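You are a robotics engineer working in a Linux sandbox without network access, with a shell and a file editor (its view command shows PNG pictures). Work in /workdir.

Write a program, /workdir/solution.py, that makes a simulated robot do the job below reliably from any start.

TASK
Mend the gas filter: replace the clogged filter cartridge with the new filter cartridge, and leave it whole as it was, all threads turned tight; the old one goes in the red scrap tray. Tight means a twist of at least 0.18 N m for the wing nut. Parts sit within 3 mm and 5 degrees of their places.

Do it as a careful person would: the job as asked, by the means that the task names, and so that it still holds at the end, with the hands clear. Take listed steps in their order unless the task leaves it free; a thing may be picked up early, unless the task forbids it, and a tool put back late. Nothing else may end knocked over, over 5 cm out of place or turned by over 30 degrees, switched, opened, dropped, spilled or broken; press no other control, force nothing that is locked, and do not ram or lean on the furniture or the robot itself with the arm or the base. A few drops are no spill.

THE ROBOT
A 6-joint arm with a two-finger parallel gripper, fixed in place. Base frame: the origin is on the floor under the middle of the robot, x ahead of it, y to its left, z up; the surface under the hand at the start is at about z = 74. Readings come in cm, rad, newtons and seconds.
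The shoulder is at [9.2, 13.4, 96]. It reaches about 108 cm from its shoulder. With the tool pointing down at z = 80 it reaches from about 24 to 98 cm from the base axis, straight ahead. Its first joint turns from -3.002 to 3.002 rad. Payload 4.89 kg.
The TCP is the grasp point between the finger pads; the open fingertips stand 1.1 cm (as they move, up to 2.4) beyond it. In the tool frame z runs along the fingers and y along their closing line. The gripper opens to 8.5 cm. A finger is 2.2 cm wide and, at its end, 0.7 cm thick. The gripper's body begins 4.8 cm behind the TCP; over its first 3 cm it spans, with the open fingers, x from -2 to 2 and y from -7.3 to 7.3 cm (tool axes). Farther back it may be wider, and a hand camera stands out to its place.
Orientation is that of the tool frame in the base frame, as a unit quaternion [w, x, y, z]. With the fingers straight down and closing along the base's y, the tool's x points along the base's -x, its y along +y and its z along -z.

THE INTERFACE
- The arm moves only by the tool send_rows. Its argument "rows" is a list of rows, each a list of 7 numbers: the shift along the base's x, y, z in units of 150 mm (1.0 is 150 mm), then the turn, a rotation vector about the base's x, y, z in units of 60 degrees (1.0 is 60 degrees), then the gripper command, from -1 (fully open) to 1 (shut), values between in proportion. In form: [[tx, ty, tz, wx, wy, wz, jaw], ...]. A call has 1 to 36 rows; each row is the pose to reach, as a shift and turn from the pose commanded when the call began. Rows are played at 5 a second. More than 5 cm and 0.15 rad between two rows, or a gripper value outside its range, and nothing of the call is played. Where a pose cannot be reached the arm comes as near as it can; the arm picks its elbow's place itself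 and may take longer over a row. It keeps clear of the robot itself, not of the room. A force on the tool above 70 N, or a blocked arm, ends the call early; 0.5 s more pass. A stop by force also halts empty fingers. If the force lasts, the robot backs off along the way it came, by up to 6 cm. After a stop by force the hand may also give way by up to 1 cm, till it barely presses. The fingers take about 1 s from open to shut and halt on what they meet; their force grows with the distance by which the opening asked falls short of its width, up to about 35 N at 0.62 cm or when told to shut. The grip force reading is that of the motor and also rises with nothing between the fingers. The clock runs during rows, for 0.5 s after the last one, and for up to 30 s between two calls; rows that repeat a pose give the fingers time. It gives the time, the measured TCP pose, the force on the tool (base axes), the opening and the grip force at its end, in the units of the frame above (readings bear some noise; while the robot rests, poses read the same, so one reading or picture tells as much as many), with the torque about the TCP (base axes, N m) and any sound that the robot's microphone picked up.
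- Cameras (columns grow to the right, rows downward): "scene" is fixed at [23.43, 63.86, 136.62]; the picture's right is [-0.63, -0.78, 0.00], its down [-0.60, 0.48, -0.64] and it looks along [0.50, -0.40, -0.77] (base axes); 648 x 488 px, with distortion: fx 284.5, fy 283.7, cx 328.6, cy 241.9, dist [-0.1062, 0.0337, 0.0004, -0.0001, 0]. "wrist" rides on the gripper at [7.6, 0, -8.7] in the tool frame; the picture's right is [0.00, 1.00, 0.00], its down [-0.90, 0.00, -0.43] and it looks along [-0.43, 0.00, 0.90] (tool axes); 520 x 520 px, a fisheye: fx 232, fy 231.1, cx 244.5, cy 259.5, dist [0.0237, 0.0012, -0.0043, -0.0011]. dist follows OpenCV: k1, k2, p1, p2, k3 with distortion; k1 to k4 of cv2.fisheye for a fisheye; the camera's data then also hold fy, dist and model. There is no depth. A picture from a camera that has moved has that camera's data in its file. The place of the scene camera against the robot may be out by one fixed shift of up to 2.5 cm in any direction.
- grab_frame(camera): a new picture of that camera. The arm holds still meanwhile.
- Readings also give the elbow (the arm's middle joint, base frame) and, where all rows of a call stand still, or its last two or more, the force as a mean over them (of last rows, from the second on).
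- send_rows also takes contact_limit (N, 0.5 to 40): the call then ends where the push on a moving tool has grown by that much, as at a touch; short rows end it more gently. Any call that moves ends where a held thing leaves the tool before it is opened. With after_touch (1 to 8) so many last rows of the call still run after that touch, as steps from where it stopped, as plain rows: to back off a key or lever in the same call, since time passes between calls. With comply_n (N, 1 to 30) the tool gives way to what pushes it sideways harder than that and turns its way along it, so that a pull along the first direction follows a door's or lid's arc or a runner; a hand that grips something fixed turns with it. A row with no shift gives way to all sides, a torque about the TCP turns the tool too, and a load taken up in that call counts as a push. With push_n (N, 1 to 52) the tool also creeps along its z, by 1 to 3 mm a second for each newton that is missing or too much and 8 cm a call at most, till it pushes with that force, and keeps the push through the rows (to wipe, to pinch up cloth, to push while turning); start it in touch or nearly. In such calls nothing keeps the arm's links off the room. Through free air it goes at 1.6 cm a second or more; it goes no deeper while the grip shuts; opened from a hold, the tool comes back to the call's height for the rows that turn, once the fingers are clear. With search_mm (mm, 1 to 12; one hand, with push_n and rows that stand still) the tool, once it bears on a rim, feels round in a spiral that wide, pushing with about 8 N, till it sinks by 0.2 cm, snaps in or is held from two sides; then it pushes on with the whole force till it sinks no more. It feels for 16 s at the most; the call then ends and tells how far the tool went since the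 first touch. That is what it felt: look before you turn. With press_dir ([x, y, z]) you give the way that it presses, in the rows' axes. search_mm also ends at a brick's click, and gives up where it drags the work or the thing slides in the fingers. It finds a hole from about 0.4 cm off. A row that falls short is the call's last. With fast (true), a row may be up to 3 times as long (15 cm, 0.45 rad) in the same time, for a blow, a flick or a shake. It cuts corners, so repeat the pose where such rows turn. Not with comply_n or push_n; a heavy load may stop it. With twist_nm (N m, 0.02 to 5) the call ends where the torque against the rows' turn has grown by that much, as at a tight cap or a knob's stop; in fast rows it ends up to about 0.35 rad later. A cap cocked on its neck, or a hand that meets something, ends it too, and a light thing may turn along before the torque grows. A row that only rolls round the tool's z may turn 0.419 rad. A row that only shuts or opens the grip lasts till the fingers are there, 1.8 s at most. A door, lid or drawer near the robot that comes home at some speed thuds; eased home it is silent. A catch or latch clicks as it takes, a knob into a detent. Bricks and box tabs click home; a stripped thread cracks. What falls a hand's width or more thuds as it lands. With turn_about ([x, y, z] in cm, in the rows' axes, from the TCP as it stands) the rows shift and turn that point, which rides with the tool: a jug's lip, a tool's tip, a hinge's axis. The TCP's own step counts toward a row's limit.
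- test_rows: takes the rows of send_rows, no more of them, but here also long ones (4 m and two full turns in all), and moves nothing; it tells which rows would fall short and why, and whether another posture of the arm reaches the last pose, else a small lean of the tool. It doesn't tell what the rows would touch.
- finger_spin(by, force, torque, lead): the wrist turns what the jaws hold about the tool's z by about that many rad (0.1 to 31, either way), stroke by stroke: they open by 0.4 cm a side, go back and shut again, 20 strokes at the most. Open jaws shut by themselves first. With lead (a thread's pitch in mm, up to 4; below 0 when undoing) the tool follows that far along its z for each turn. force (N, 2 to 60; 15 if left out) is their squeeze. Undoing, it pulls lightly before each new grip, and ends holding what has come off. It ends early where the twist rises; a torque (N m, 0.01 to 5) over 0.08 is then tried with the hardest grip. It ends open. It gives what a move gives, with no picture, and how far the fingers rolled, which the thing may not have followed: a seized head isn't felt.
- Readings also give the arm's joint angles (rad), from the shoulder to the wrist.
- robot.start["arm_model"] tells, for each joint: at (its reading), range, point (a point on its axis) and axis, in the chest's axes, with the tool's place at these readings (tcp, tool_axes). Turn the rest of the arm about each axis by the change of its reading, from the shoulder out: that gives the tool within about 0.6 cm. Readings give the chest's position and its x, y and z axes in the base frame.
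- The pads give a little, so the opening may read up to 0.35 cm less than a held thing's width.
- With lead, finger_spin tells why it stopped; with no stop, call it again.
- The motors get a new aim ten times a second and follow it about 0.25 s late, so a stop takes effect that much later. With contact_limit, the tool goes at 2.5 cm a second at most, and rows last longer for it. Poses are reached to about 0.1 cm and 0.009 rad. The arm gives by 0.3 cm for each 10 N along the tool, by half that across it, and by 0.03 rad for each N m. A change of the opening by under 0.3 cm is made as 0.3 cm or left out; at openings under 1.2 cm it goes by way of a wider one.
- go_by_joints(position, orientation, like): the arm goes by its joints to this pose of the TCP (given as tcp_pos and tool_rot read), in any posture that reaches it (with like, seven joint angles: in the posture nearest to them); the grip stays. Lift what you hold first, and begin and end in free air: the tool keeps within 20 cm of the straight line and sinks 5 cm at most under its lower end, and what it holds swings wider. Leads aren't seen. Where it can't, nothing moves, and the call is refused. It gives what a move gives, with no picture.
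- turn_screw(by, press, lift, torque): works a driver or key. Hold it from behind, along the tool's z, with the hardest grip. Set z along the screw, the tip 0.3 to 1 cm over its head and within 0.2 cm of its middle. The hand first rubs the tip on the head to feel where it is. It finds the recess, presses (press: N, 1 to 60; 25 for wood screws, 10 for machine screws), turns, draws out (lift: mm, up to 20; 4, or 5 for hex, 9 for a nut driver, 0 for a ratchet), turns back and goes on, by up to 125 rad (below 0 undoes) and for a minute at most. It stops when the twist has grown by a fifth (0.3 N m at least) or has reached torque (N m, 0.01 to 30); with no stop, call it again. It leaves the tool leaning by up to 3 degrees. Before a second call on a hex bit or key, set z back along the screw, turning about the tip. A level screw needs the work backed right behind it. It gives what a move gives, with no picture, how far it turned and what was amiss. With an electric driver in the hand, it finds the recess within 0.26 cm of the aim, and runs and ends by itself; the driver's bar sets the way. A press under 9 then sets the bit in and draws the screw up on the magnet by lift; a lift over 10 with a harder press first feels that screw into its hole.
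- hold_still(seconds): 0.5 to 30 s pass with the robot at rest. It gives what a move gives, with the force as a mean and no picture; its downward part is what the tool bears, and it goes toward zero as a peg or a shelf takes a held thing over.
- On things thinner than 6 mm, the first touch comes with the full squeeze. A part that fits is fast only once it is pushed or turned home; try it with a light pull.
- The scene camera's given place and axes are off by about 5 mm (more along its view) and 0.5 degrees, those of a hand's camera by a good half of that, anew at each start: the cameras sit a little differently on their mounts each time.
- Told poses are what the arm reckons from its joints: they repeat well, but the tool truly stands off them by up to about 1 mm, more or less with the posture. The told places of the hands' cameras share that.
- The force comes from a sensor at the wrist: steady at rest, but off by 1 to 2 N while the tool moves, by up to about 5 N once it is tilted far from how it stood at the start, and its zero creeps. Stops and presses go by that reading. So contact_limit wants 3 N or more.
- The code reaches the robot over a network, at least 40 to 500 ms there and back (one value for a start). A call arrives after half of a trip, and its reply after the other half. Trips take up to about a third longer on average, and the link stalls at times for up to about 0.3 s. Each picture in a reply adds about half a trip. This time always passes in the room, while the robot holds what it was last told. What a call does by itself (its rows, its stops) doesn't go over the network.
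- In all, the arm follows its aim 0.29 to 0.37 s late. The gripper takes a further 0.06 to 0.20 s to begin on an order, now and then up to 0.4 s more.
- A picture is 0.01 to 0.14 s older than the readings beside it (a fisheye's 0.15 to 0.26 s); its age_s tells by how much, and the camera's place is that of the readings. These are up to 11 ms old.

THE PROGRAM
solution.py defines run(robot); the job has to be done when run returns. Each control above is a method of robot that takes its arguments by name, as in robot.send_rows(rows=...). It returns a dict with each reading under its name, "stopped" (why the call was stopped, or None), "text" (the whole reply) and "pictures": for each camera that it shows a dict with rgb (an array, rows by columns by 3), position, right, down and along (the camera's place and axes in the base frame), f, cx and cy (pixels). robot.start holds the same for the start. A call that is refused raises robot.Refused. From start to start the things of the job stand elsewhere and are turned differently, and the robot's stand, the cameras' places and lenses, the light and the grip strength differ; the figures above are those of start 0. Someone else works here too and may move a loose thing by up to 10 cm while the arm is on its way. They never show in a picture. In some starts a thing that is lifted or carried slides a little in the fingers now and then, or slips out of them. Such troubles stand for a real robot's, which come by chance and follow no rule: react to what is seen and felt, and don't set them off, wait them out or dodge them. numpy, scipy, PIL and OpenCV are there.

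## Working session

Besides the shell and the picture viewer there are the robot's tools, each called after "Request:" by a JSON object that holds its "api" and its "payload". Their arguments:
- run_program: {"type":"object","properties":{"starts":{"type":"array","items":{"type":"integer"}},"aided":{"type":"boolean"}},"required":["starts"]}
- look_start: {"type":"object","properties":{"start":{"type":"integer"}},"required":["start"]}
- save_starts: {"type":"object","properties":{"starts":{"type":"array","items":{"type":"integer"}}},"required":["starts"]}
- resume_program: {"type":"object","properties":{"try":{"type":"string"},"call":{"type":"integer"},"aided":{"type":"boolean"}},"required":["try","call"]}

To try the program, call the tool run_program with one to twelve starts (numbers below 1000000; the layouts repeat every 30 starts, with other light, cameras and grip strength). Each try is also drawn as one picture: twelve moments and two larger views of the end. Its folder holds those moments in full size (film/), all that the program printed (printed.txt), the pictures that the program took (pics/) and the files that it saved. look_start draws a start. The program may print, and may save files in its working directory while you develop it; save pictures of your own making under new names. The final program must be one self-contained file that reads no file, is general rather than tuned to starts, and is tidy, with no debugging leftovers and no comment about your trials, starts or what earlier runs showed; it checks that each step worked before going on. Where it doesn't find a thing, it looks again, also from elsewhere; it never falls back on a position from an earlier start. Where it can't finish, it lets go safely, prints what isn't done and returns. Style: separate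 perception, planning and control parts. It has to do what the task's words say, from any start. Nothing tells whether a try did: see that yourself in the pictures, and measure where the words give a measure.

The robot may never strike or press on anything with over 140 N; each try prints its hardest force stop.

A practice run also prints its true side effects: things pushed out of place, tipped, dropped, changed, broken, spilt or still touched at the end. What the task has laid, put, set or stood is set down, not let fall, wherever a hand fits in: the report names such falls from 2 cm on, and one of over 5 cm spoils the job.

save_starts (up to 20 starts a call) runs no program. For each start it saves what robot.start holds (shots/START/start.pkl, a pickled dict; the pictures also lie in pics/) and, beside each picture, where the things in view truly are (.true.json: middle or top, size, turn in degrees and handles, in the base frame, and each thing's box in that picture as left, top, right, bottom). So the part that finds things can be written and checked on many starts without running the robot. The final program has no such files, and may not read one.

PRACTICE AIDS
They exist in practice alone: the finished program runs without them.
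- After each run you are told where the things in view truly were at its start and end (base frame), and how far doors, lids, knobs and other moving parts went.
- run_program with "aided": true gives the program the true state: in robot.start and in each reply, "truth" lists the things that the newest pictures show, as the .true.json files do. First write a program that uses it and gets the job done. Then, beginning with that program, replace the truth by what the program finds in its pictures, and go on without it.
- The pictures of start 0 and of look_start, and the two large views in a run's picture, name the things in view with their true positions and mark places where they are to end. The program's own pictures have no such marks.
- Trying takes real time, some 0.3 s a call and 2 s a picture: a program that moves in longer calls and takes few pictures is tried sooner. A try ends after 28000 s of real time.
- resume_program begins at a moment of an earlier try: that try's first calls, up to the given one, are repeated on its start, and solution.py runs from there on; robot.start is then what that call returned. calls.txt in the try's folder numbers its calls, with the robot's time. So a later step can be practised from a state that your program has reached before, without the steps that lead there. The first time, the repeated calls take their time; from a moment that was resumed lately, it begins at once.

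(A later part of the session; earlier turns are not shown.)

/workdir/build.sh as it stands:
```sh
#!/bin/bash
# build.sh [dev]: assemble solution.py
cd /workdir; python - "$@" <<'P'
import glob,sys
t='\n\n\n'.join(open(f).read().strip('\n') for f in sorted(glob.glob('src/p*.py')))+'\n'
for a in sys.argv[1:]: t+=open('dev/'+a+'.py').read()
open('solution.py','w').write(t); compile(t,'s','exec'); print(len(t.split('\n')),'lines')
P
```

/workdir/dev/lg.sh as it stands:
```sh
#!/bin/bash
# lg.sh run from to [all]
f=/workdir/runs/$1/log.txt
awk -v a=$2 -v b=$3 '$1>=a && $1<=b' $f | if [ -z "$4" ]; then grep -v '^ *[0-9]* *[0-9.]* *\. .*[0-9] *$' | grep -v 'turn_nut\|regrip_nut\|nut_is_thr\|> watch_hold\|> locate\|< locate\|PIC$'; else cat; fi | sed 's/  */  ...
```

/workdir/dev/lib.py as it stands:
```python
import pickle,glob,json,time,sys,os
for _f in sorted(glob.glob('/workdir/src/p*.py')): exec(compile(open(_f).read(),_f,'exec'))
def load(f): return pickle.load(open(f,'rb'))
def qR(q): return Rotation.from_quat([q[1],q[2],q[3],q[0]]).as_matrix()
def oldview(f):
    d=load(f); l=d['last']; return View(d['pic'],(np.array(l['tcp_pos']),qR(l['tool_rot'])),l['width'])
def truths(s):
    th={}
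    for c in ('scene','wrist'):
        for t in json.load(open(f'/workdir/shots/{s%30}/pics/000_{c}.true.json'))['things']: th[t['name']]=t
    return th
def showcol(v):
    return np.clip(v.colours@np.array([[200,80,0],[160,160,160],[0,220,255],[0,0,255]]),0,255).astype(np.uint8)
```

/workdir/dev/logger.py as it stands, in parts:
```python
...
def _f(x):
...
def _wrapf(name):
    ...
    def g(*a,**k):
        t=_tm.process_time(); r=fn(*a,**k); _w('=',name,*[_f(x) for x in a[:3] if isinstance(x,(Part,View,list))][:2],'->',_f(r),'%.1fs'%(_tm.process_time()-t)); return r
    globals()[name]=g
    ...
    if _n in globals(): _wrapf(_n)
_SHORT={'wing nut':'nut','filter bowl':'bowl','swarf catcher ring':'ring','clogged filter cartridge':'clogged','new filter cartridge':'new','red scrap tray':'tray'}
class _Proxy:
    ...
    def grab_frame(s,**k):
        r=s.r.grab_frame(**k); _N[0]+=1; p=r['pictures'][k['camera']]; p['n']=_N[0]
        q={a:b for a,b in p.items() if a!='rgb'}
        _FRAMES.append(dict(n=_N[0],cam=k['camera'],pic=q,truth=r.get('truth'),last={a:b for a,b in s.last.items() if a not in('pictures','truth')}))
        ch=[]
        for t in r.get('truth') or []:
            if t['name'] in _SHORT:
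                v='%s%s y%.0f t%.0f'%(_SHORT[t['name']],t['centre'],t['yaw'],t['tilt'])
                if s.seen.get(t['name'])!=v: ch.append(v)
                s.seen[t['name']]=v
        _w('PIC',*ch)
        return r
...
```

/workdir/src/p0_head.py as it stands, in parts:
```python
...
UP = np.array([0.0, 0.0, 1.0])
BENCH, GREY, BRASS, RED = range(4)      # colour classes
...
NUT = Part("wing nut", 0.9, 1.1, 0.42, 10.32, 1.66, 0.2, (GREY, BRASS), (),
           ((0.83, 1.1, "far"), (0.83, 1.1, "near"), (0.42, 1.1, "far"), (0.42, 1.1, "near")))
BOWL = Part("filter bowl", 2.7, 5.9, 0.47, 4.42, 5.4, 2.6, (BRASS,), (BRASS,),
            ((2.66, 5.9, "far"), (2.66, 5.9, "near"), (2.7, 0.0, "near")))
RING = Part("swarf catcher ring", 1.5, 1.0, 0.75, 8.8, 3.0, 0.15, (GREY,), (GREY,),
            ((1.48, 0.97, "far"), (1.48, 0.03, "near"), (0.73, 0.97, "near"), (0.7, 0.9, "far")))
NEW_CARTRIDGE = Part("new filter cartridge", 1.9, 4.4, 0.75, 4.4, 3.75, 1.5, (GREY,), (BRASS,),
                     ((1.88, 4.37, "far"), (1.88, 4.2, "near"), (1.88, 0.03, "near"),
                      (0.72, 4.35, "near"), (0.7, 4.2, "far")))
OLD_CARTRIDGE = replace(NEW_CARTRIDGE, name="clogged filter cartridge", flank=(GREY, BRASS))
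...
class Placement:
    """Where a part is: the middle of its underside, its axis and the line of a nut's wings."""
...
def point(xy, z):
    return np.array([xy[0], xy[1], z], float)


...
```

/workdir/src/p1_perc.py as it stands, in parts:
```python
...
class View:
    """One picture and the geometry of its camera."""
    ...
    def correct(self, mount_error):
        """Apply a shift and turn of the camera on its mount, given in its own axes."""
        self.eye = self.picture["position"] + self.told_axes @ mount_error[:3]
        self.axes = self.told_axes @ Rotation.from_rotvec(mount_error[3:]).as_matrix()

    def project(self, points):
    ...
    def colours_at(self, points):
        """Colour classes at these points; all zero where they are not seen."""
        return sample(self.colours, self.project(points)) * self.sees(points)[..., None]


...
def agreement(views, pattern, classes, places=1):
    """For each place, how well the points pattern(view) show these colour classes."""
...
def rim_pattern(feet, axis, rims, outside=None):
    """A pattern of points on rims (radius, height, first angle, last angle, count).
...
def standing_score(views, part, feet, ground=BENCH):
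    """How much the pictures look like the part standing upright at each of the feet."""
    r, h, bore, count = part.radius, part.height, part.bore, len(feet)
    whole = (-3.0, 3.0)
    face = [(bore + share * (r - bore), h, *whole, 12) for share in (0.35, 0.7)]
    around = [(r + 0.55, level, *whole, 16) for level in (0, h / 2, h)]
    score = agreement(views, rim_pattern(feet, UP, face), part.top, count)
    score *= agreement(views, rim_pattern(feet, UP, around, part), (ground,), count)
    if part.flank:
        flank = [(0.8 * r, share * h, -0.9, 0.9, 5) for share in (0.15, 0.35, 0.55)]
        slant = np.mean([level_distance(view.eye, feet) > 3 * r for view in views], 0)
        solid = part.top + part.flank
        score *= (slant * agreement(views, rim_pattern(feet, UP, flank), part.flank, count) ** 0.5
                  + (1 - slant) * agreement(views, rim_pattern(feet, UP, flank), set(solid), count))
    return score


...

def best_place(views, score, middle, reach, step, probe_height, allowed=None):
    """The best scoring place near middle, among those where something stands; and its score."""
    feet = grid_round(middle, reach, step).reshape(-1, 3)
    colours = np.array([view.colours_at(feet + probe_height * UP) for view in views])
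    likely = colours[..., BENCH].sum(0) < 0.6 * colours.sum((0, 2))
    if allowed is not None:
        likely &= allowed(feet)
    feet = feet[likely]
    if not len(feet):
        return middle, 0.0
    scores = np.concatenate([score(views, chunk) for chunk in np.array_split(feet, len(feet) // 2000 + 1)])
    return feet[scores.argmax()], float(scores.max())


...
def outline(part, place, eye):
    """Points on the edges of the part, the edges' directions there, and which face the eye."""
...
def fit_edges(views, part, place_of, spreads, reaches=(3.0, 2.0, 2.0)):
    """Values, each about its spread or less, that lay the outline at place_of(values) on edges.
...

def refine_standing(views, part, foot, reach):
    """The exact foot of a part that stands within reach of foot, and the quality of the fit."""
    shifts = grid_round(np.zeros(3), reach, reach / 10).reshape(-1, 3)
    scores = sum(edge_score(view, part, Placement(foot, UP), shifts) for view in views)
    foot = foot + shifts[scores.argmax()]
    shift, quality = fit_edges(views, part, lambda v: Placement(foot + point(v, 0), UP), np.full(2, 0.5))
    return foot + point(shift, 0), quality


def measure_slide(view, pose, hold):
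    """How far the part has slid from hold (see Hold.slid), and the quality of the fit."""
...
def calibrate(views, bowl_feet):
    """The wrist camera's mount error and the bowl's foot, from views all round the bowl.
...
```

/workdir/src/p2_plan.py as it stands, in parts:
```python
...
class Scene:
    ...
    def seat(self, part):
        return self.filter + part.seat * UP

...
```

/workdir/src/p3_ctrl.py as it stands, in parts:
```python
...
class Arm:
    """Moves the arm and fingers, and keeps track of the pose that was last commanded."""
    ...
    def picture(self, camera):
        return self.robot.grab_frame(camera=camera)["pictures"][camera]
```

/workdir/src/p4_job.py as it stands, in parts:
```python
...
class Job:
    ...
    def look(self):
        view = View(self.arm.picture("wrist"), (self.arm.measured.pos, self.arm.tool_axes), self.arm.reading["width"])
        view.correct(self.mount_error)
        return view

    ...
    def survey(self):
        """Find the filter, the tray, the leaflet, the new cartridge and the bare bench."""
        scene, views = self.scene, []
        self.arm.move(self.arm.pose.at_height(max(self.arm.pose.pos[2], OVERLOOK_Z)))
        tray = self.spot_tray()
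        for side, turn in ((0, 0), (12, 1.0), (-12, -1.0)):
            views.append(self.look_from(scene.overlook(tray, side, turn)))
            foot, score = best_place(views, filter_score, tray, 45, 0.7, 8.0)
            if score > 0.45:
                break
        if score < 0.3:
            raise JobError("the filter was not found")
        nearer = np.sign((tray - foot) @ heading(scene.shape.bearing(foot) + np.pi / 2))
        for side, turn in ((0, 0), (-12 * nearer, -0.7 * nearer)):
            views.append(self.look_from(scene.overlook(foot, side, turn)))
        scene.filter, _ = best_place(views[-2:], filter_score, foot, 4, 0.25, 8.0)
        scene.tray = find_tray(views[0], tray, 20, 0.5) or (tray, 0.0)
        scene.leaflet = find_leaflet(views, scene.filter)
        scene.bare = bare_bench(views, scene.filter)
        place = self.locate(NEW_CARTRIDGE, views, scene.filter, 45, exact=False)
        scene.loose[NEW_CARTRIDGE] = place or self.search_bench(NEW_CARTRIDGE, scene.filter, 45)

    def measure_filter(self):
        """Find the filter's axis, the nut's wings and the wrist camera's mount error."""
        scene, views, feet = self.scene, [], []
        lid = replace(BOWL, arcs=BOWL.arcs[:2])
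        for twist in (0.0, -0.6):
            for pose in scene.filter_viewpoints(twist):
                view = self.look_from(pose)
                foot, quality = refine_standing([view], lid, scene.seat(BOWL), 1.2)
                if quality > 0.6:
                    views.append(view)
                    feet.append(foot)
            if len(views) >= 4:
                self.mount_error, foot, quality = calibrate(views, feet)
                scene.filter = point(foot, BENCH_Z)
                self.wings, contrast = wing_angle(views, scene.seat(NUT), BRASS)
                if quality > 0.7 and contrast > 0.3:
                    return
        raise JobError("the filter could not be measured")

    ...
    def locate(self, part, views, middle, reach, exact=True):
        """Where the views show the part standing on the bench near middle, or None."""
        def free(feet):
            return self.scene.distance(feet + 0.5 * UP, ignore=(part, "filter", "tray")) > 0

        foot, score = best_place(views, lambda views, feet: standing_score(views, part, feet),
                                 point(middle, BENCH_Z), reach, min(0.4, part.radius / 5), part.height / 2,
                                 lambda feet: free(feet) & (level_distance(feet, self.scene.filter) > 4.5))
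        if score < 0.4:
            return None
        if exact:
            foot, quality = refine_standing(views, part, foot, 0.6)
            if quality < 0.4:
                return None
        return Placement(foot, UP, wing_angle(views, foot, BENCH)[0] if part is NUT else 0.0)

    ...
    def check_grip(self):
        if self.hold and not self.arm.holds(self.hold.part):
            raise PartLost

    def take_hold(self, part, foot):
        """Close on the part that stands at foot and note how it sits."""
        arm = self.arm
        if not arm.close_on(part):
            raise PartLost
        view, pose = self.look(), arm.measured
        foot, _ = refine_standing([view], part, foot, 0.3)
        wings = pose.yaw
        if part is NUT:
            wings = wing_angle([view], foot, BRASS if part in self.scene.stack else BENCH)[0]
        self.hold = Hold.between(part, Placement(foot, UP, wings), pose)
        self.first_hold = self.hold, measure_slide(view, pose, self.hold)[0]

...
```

```bash
cd /workdir/dev; ls ../runs/013_start13/pics | head -5; cat >> lib.py <<'E'
import re
SHORT={'wing nut':'nut','filter bowl':'bowl','swarf catcher ring':'ring','clogged filter cartridge':'clogged','new filter cartridge':'new','red scrap tray':'tray'}
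PARTS={'nut':NUT,'bowl':BOWL,'ring':RING,'clogged':OLD_CARTRIDGE,'new':NEW_CARTRIDGE}
class Run:
    def __init__(s,name):
        s.name=name; s.dir='/workdir/runs/'+name; s.fr={f['n']:f for f in load(s.dir+'/frames.pkl')}; s.log=open(s.dir+'/log.txt').read().split('\n'); s.m=np.zeros(6); s.start=int(name.split('start')[1])
        last=s.fr[max(s.fr)]
        if 'mount' in last: s.m=last['mount']; s.filter=last['filter']
        else:
            l=[x for x in s.log if '= calibrate' in x][-1]; ns=[int(x) for x in re.findall(r'V(\d+)',l)]; vs=[s.view(n) for n in ns]
            c=point(truths(s.start)['filter bowl']['centre'],74+BOWL.seat); lid=replace(BOWL,arcs=BOWL.arcs[:2])
            s.m,f,_=calibrate(vs,[refine_standing([v],lid,c,1.2)[0] for v in vs]); s.filter=point(f,74)
    def rgb(s,n): return cv2.imread('%s/pics/%03d_%s.png'%(s.dir,n,s.fr[n]['cam']))[:,:,::-1]
    def view(s,n):
        f=s.fr[n]; l=f['last']; v=View(dict(f['pic'],rgb=s.rgb(n)),(np.array(l['tcp_pos']),qR(l['tool_rot'])),l['width']); v.correct(s.m); return v
    def pose(s,n):
        a=Arm.__new__(Arm); a.reading=s.fr[n]['last']; return a.measured
    def truth(s,n,name):
        for t in s.fr[n]['truth'] or []:
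            if SHORT.get(t['name'])==name: return t
    def foot(s,n,name):
        t=s.truth(n,name); return None if t is None else np.array(t['centre'])-UP*(1.1 if name=='nut' else PARTS[name].height/2)
    def frames(s,step):
        """(n, part) of pictures taken inside a step"""
        out=[]; part=None; stack=[]
        for l in s.log:
            w=l.split()
            if len(w)<3 or not w[0].isdigit(): continue
            depth=(len(l[11:])-len(l[11:].lstrip()))//2
            if w[2]=='>':
                stack=stack[:depth]+[w[3]]
                if len(w)>4 and w[4] in PARTS: part=w[4]
            if w[2]=='PIC' and depth and stack[depth-1]==step: out.append((int(w[0]),part))
        return out
def crop(v,c,h,S=360,pts=None,label='',gamma=0.6):
    u=v.project(c); x0,y0=int(u[0])-h,int(u[1])-h
    im=np.pad(v.picture['rgb'],((200,200),(200,200),(0,0)))[y0+200:y0+200+2*h,x0+200:x0+200+2*h,::-1]
    im=cv2.resize(im,(S,S),interpolation=cv2.INTER_CUBIC); im=(255*(im/255.)**gamma).astype(np.uint8)
    if pts is not None:
        for q in v.project(pts): cv2.circle(im,tuple(int(round(x)) for x in (q-[x0,y0]+.5)*S/(2*h)-.5),1,(0,0,255),-1)
    cv2.putText(im,label,(3,14),0,0.5,(0,255,0),1); return im
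def montage(ims,cols,out='/tmp/a.png'):
    ims=list(ims)
    while len(ims)%cols: ims.append(ims[0]*0)
    cv2.imwrite(out,np.vstack([np.hstack(ims[i:i+cols]) for i in range(0,len(ims),cols)]))
E
cat > t3.py <<'E'
from lib import *
ims=[]
for name in ('013_start0','013_start13'):
    R=Run(name); print(R.m.round(3),R.filter)
    for part in ('nut','ring','new'):
        fr=[n for n,p in R.frames('take_hold') if p==part][:1]+[n for n,p in R.frames('watch_hold') if p==part][1:2]
        for n in fr:
            v=R.view(n); P=PARTS[part]; f=R.foot(n,part)
            pts,_,vis=outline(P,Placement(f,UP),v.eye)
            ims.append(crop(v,f+P.height/2*UP,{'nut':36,'ring':40,'new':60}[part],400,pts[vis][::2],f'{name[4:]} {n}'))
montage(ims,4)
E
python t3.py
```

```text
000_scene.json
000_scene.png
000_wrist.json
000_wrist.png
003_wrist.json[ WARN:0@0.598] global loadsave.cpp:275 findDecoder imread_('/workdir/runs/013_start0/pics/017_wrist.png'): can't open/read file: check file path/integrity
Traceback (most recent call last):
  File "/workdir/dev/t3.py", line 4, in <module>
    R=Run(name); print(R.m.round(3),R.filter)
  File "/workdir/dev/lib.py", line 23, in __init__
    l=[x for x in s.log if '= calibrate' in x][-1]; ns=[int(x) for x in re.findall(r'V(\d+)',l)]; vs=[s.view(n) for n in ns]
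                                                                                                      ~~~~~~^^^
  File "/workdir/dev/lib.py", line 28, in view
    f=s.fr[n]; l=f['last']; v=View(dict(f['pic'],rgb=s.rgb(n)),(np.array(l['tcp_pos']),qR(l['tool_rot'])),l['width']); v.correct(s.m); return v
                                                     ~~~~~^^^
  File "/workdir/dev/lib.py", line 26, in rgb
    def rgb(s,n): return cv2.imread('%s/pics/%03d_%s.png'%(s.dir,n,s.fr[n]['cam']))[:,:,::-1]
                         ~~~~~~~~~~~~~~~~~~~~~~~~~~~~~~~~~~~~~~~~~~~~~~~~~~~~~~~~~~^^^^^^^^^^
TypeError: 'NoneType' object is not subscriptable
```

View /tmp/a.png

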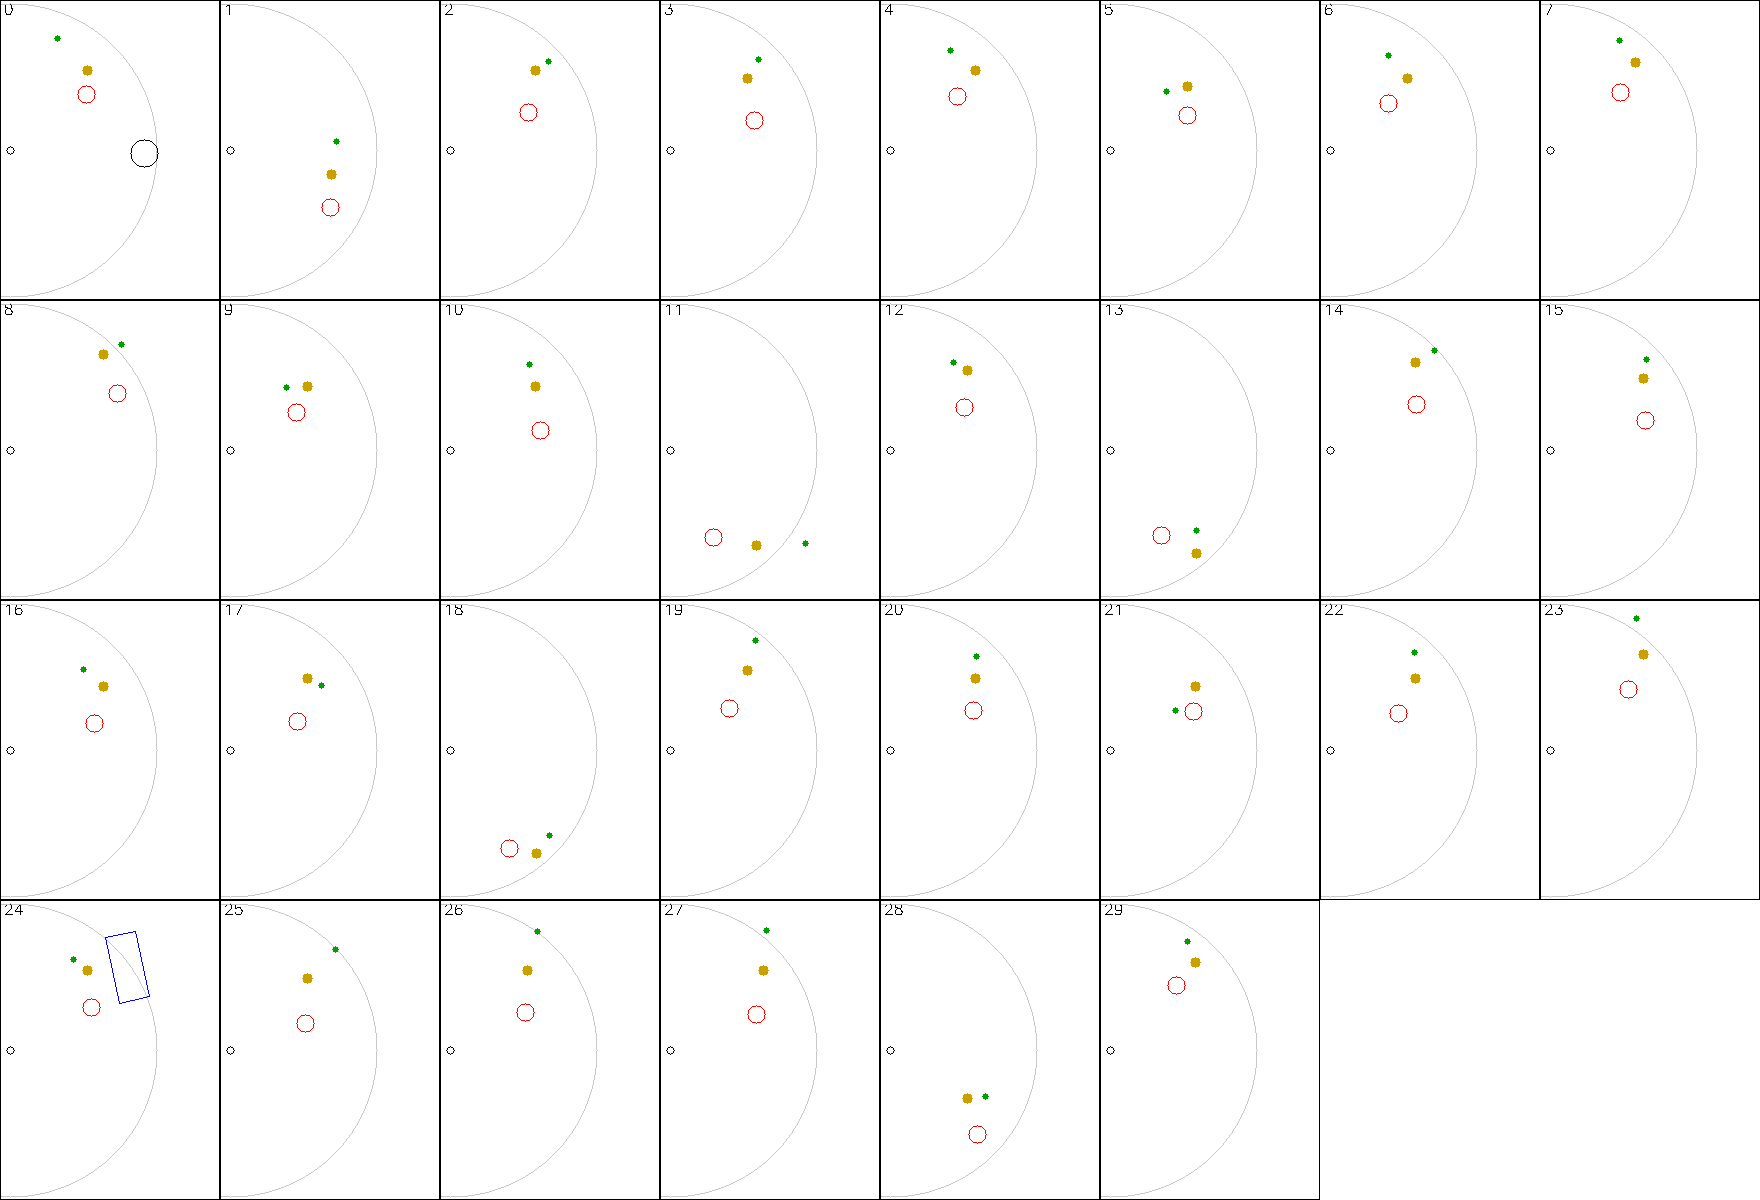

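```bash
cd /workdir/runs; ls 013_start0/pics | grep png | tr '\n' ' '; echo; grep PIC 013_start0/log.txt | awk '{print $1}' | tr '\n' ' '; ls 013_start0
```

```text
000_scene.png 000_wrist.png 003_wrist.png 006_wrist.png 008_wrist.png 011_wrist.png 013_wrist.png 016_wrist.png 018_wrist.png 021_wrist.png 023_wrist.png 027_wrist.png 029_wrist.png 032_wrist.png 034_wrist.png 037_wrist.png 039_wrist.png 044_wrist.png 153_wrist.png 155_wrist.png 166_wrist.png 168_wrist.png 170_wrist.png 180_wrist.png 183_wrist.png 185_wrist.png 195_wrist.png 197_wrist.png 200_wrist.png 202_wrist.png 203_wrist.png 212_wrist.png 215_wrist.png 218_wrist.png 220_wrist.png 223_wrist.png 233_wrist.png 236_wrist.png 
3 5 7 9 11 13 15 17 19 22 24 26 28 30 32 36 125 127 136 138 140 149 151 153 162 164 166 168 169 177 180 183 185 187 196 199 calls.txt
film
film.png
frames.pkl
log.txt
pics
printed.txt
solution.py
```

```bash
cd /workdir/dev; python - <<'E'
s=open('lib.py').read()
s=s.replace("""    def rgb(s,n): return cv2.imread('%s/pics/%03d_%s.png'%(s.dir,n,s.fr[n]['cam']))[:,:,::-1]""","""    def rgb(s,n):
        if 'png' in s.fr[n]: return cv2.imdecode(s.fr[n]['png'],1)
        return cv2.imread(sorted(glob.glob(s.dir+'/pics/*.png'))[2+sorted(s.fr).index(n)])[:,:,::-1]""")
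open('lib.py','w').write(s)
s=open('logger.py').read()
s=s.replace("pic=q,truth","pic=q,png=cv2.imencode('.png',p['rgb'])[1],mount=_JOB[0].mount_error.copy(),filter=_JOB[0].scene.filter,hold=None if _JOB[0].hold is None else dict(part=_f(_JOB[0].hold.part),foot=_JOB[0].hold.foot,lean=_JOB[0].hold.lean,wings=_JOB[0].hold.wings),truth")
s=s.replace("_SHORT={","_JOB=[None]; _init=Job.__init__\ndef _i(self,r): _init(self,r); _JOB[0]=self\nJob.__init__=_i\n_SHORT={")
s=s.replace("'->',_f(r)","'->',_f(r)").replace("for x in a[:3] if isinstance(x,(Part,View,list))][:2]","for x in a[:2] if isinstance(x,(Part,View)) or isinstance(x,list) and isinstance(x[0],View)]")
open('logger.py','w').write(s)
E
ls ../runs/013_start13/pics | grep -c png; grep -c PIC ../runs/013_start13/log.txt; grep -h 'calibrate\|wing_angle' ../runs/013_start{0,2,8}/log.txt | sed 's/(\[.*\]) ->//' | cut -c1-170; python t3.py
```

```text
48
46
  32  52.6   = calibrate (V13,V17,V22,V26,V30,V32)  ([0.12 -0.16 -0.06 -0.01 0.01 0.00],[54.43 50.02 78.42],0.73) 0.4s
  32  52.6   = wing_angle (V13,V17,V22,V26,V30,V32) -> (1.57,0.84) 0.0s
  36  61.7     = wing_angle (V36) -> (1.57,0.47) 0.0s
  19  37.5   = calibrate (V9,V13,V15,V17,V19)  ([0.07 0.01 -0.06 -0.01 0.01 -0.00],[59.49 50.10 78.42],0.83) 0.4s
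  19  37.5   = wing_angle (V9,V13,V15,V17,V19) -> (1.57,0.80) 0.0s
  23  47.0     = wing_angle (V23) -> (1.57,0.60) 0.0s
  30  62.7   = calibrate (V11,V15,V17,V20,V22,V28)  ([-0.24 -0.21 -0.26 -0.02 0.00 0.00],[64.42 60.06 78.42],0.81) 0.4s
  30  62.7   = wing_angle (V11,V15,V17,V20,V22,V28) -> (1.57,0.77) 0.0s
  34  72.9     = wing_angle (V34) -> (1.57,0.62) 0.0s
[ 0.129 -0.151 -0.067 -0.01   0.007  0.002] [54.42520554 50.01702691 74.        ]
[ 0.016 -0.066  0.209 -0.017  0.007 -0.001] [ 59.95213733 -64.54784541  74.        ]
```

View /tmp/a.png

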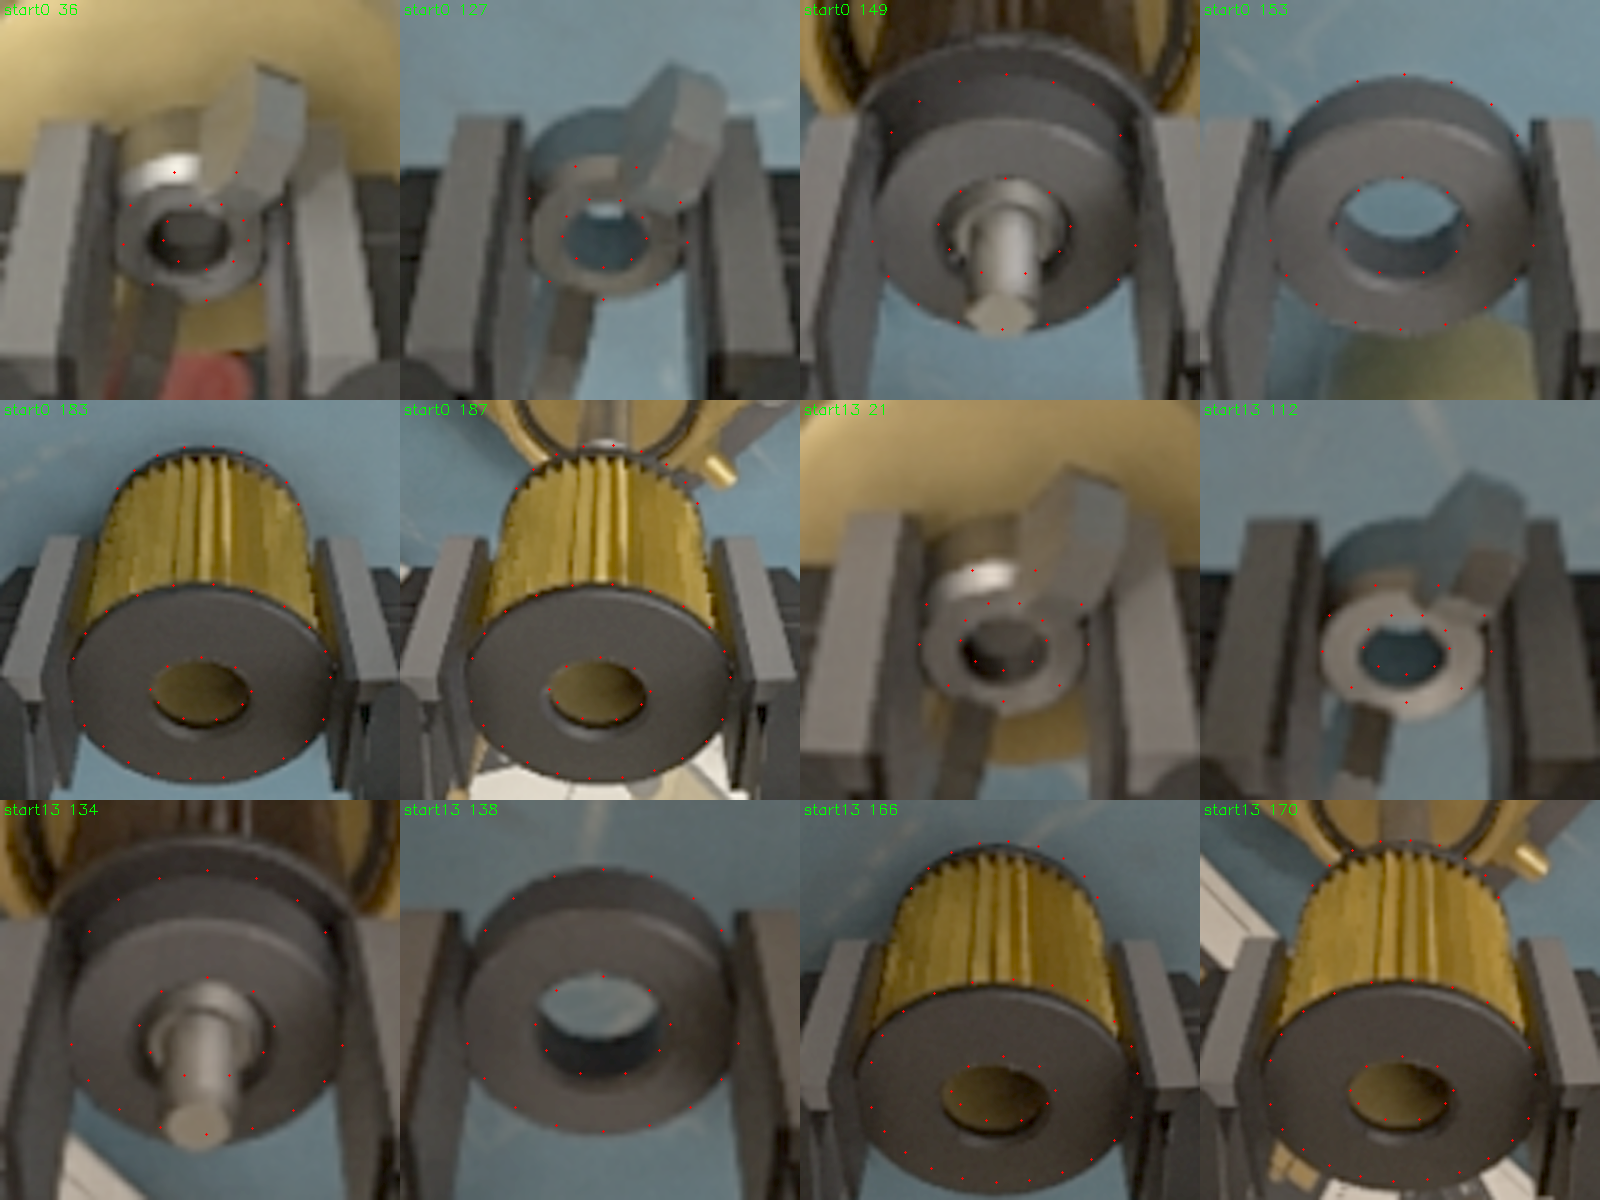

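```bash
cd /workdir; dev/lg.sh 013_start0 194 200; dev/lg.sh 013_start2 176 200; dev/lg.sh 013_start0 8 32 | grep refine; cd dev; python -c "
from lib import *
ims=[]
for name,ns in (('013_start0',(196,199)),('013_start2',(181,))):
  R=Run(name)
  for n in ns:
    v=R.view(n); ims+=[v.picture['rgb'][:,:,::-1],showcol(v)]
montage([cv2.resize(i,(400,400)) for i in ims[2:]],4)"
```

```text
 196 374.1 PIC new[54.4 50.0 80.6] y141 t0
 196 374.1 = best_place (V196) -> ([37.25 52.85 74.00],0.31)
 196 374.1 > search_bench ring [36.75 53.25 74.00] 25
 199 377.3 = best_place (V199) -> ([51.65 45.35 74.00],0.51)
 199 377.3 < search_bench Pl([51.65 45.35 74.00] w0)
 199 377.3 ! pick_from_bench JobError the swarf catcher ring cannot be reached
 199 377.3 ! transfer JobError the swarf catcher ring cannot be reached
 178 407.8 > transfer ring put_on_post
 178 407.8 > pick_from_bench ring
 181 412.8 PIC new[59.4 50.0 80.6] y-105 t0
 181 412.8 = best_place (V181) -> ([56.70 45.65 74.00],0.74)
 181 412.8 = refine_standing (V181) ring -> ([56.55 45.26 74.00],0.64)
 181 412.8 ! pick_from_bench JobError the swarf catcher ring cannot be reached
 181 412.8 ! transfer JobError the swarf catcher ring cannot be reached
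 9 15.0 = refine_standing (V9) bowl -> ([54.54 50.27 78.42],0.55)
 11 16.8 = refine_standing (V11) bowl -> ([54.48 50.35 78.42],0.42)
 13 21.5 = refine_standing (V13) bowl -> ([54.59 49.83 78.42],0.73)
 15 23.3 = refine_standing (V15) bowl -> ([54.65 49.85 78.42],0.58)
 17 28.1 = refine_standing (V17) bowl -> ([54.17 49.96 78.42],0.74)
 19 30.0 = refine_standing (V19) bowl -> ([54.21 49.87 78.42],0.59)
 22 37.8 = refine_standing (V22) bowl -> ([54.67 50.15 78.42],0.63)
 24 39.7 = refine_standing (V24) bowl -> ([54.68 50.25 78.42],0.53)
 26 44.3 = refine_standing (V26) bowl -> ([54.44 49.72 78.42],0.65)
 28 46.2 = refine_standing (V28) bowl -> ([54.52 49.78 78.42],0.52)
 30 50.8 = refine_standing (V30) bowl -> ([54.18 50.12 78.42],0.79)
 32 52.6 = refine_standing (V32) bowl -> ([54.20 50.05 78.42],0.65)
```

View /tmp/a.png

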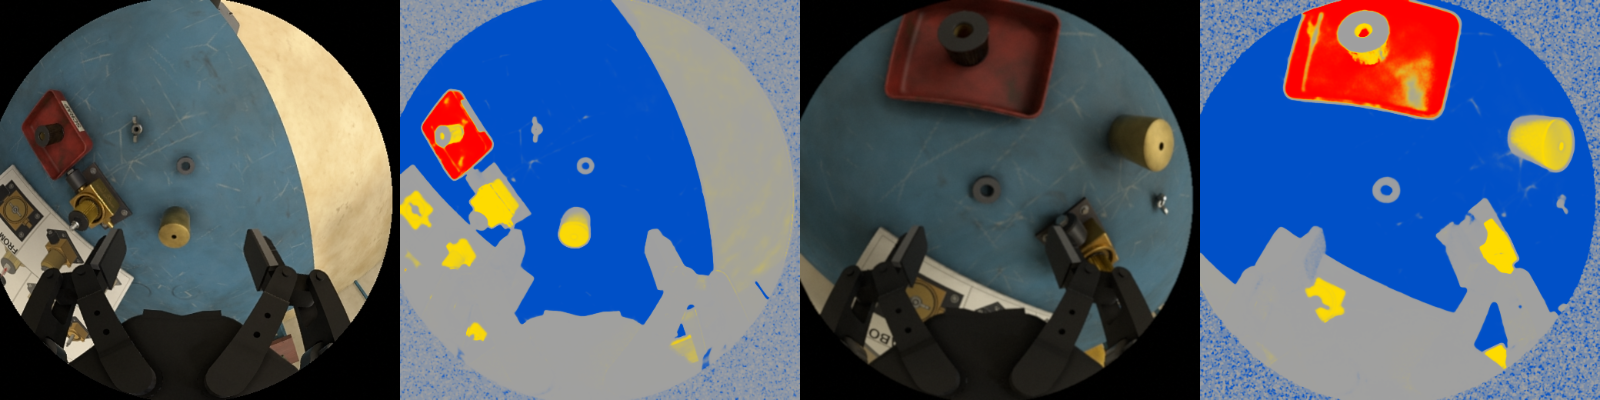

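```bash
cd /workdir/dev; cat > t4.py <<'E'
from lib import *
ims=[]
for name,n,part in (('013_start0',196,'ring'),('013_start2',181,'ring'),('013_start13',184,'ring'),('013_start13',205,'bowl'),('013_start13',221,'nut')):
    R=Run(name); v=R.view(n); f=R.foot(n,part); P=PARTS[part]
    print(standing_score([v],P,f[None]))
    a=crop(v,f,70 if part=='bowl' else 36,300,gamma=0.8); v.picture=dict(v.picture,rgb=showcol(v)[:,:,::-1]); ims.append(np.vstack([a,crop(v,f,70 if part=='bowl' else 36,300,gamma=1)]))
montage(ims,5)
E
python t4.py
```

```text
[0.89255901]
[0.81466476]
[0.91594154]
[0.30753375]
[0.86466429]
```

View /tmp/a.png

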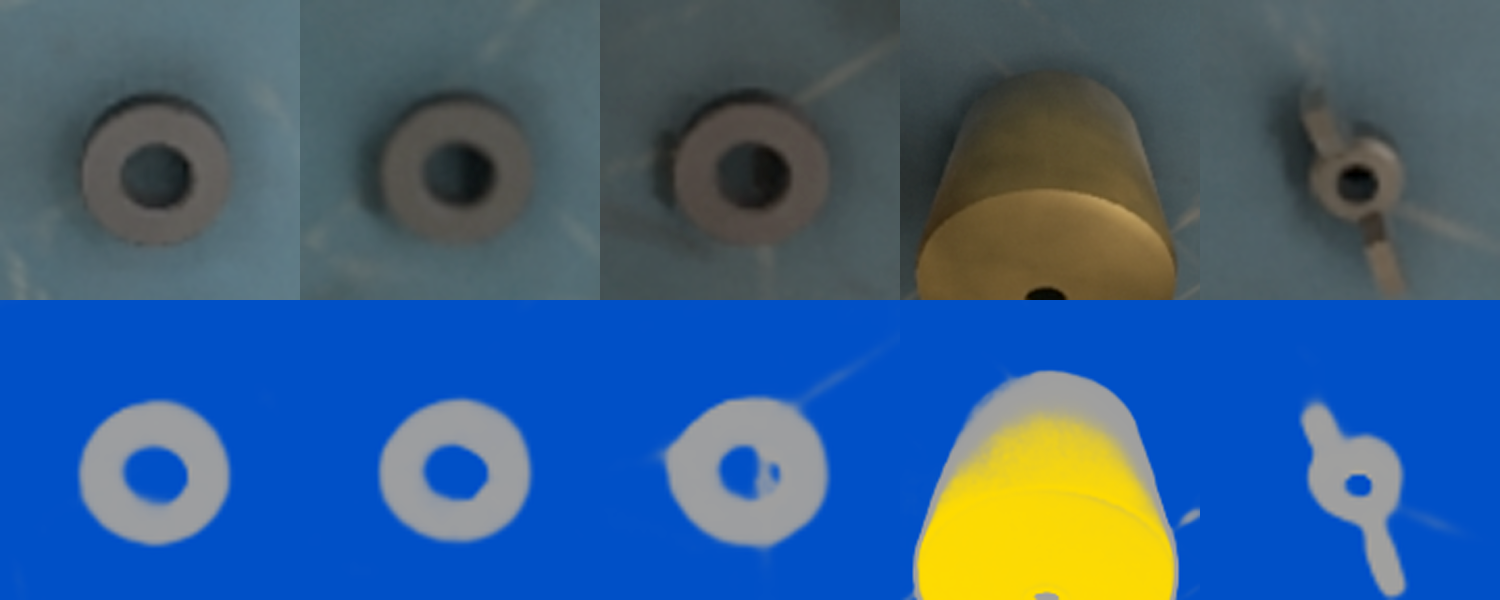

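```bash
cd /workdir; python - <<'E'
s=open('src/p0_head.py').read()
s=s.replace('2.6, (BRASS,), (BRASS,),','2.6, (BRASS,), (GREY, BRASS),')
open('src/p0_head.py','w').write(s)
s=open('src/p1_perc.py').read()
s=s.replace('''def best_place(views, score, middle, reach, step, probe_height, allowed=None):
    """The best scoring place near middle, among those where something stands; and its score."""''','''def best_place(views, score, middle, reach, step, probe, allowed=None):
    """The best scoring place near middle and its score; only places with something at probe count."""''')
s=s.replace("view.colours_at(feet + probe_height * UP)","view.colours_at(feet + probe)")
s=s.replace("""    score *= agreement(views, rim_pattern(feet, UP, around, part), (ground,), count)
""","""    score *= agreement(views, rim_pattern(feet, UP, around, part), (ground,), count) ** 2
""")
s=s.replace('''def refine_standing(views, part, foot, reach):
    """The exact foot of a part that stands within reach of foot, and the quality of the fit."""''','''def refine_standing(views, part, foot, reach, height_spread=0.02):
    """The exact foot of a part that stands within reach of foot, and the quality of the fit."""''')
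s=s.replace("""    shift, quality = fit_edges(views, part, lambda v: Placement(foot + point(v, 0), UP), np.full(2, 0.5))
    return foot + point(shift, 0), quality""","""    shift, quality = fit_edges(views, part, lambda v: Placement(foot + v, UP), np.array([0.5, 0.5, height_spread]))
    return foot + shift, quality""")
open('src/p1_perc.py','w').write(s)
s=open('src/p4_job.py').read()
s=s.replace("0.7, 8.0)","0.7, 8.0 * UP)").replace("0.25, 8.0)","0.25, 8.0 * UP)")
s=s.replace("min(0.4, part.radius / 5), part.height / 2,","min(0.4, part.radius / 5), np.array([(part.radius + part.bore) / 2, 0.0, part.height]),")
s=s.replace("scene.seat(BOWL), 1.2)","scene.seat(BOWL), 1.2, 0.4)")
s=s.replace("""        foot, _ = refine_standing([view], part, foot, 0.3)
""","""        if part not in self.scene.stack:
            foot, _ = refine_standing([view], part, foot, 0.3)
""")
open('src/p4_job.py','w').write(s)
E
cat > dev/nocomp.py <<'E'

def watch_hold(self):
    self.check_grip(); measure_slide(self.look(), self.arm.measured, self.first_hold[0])
Job.watch_hold=watch_hold
E
./build.sh nocomp logger
```

```text
1451 lines
```

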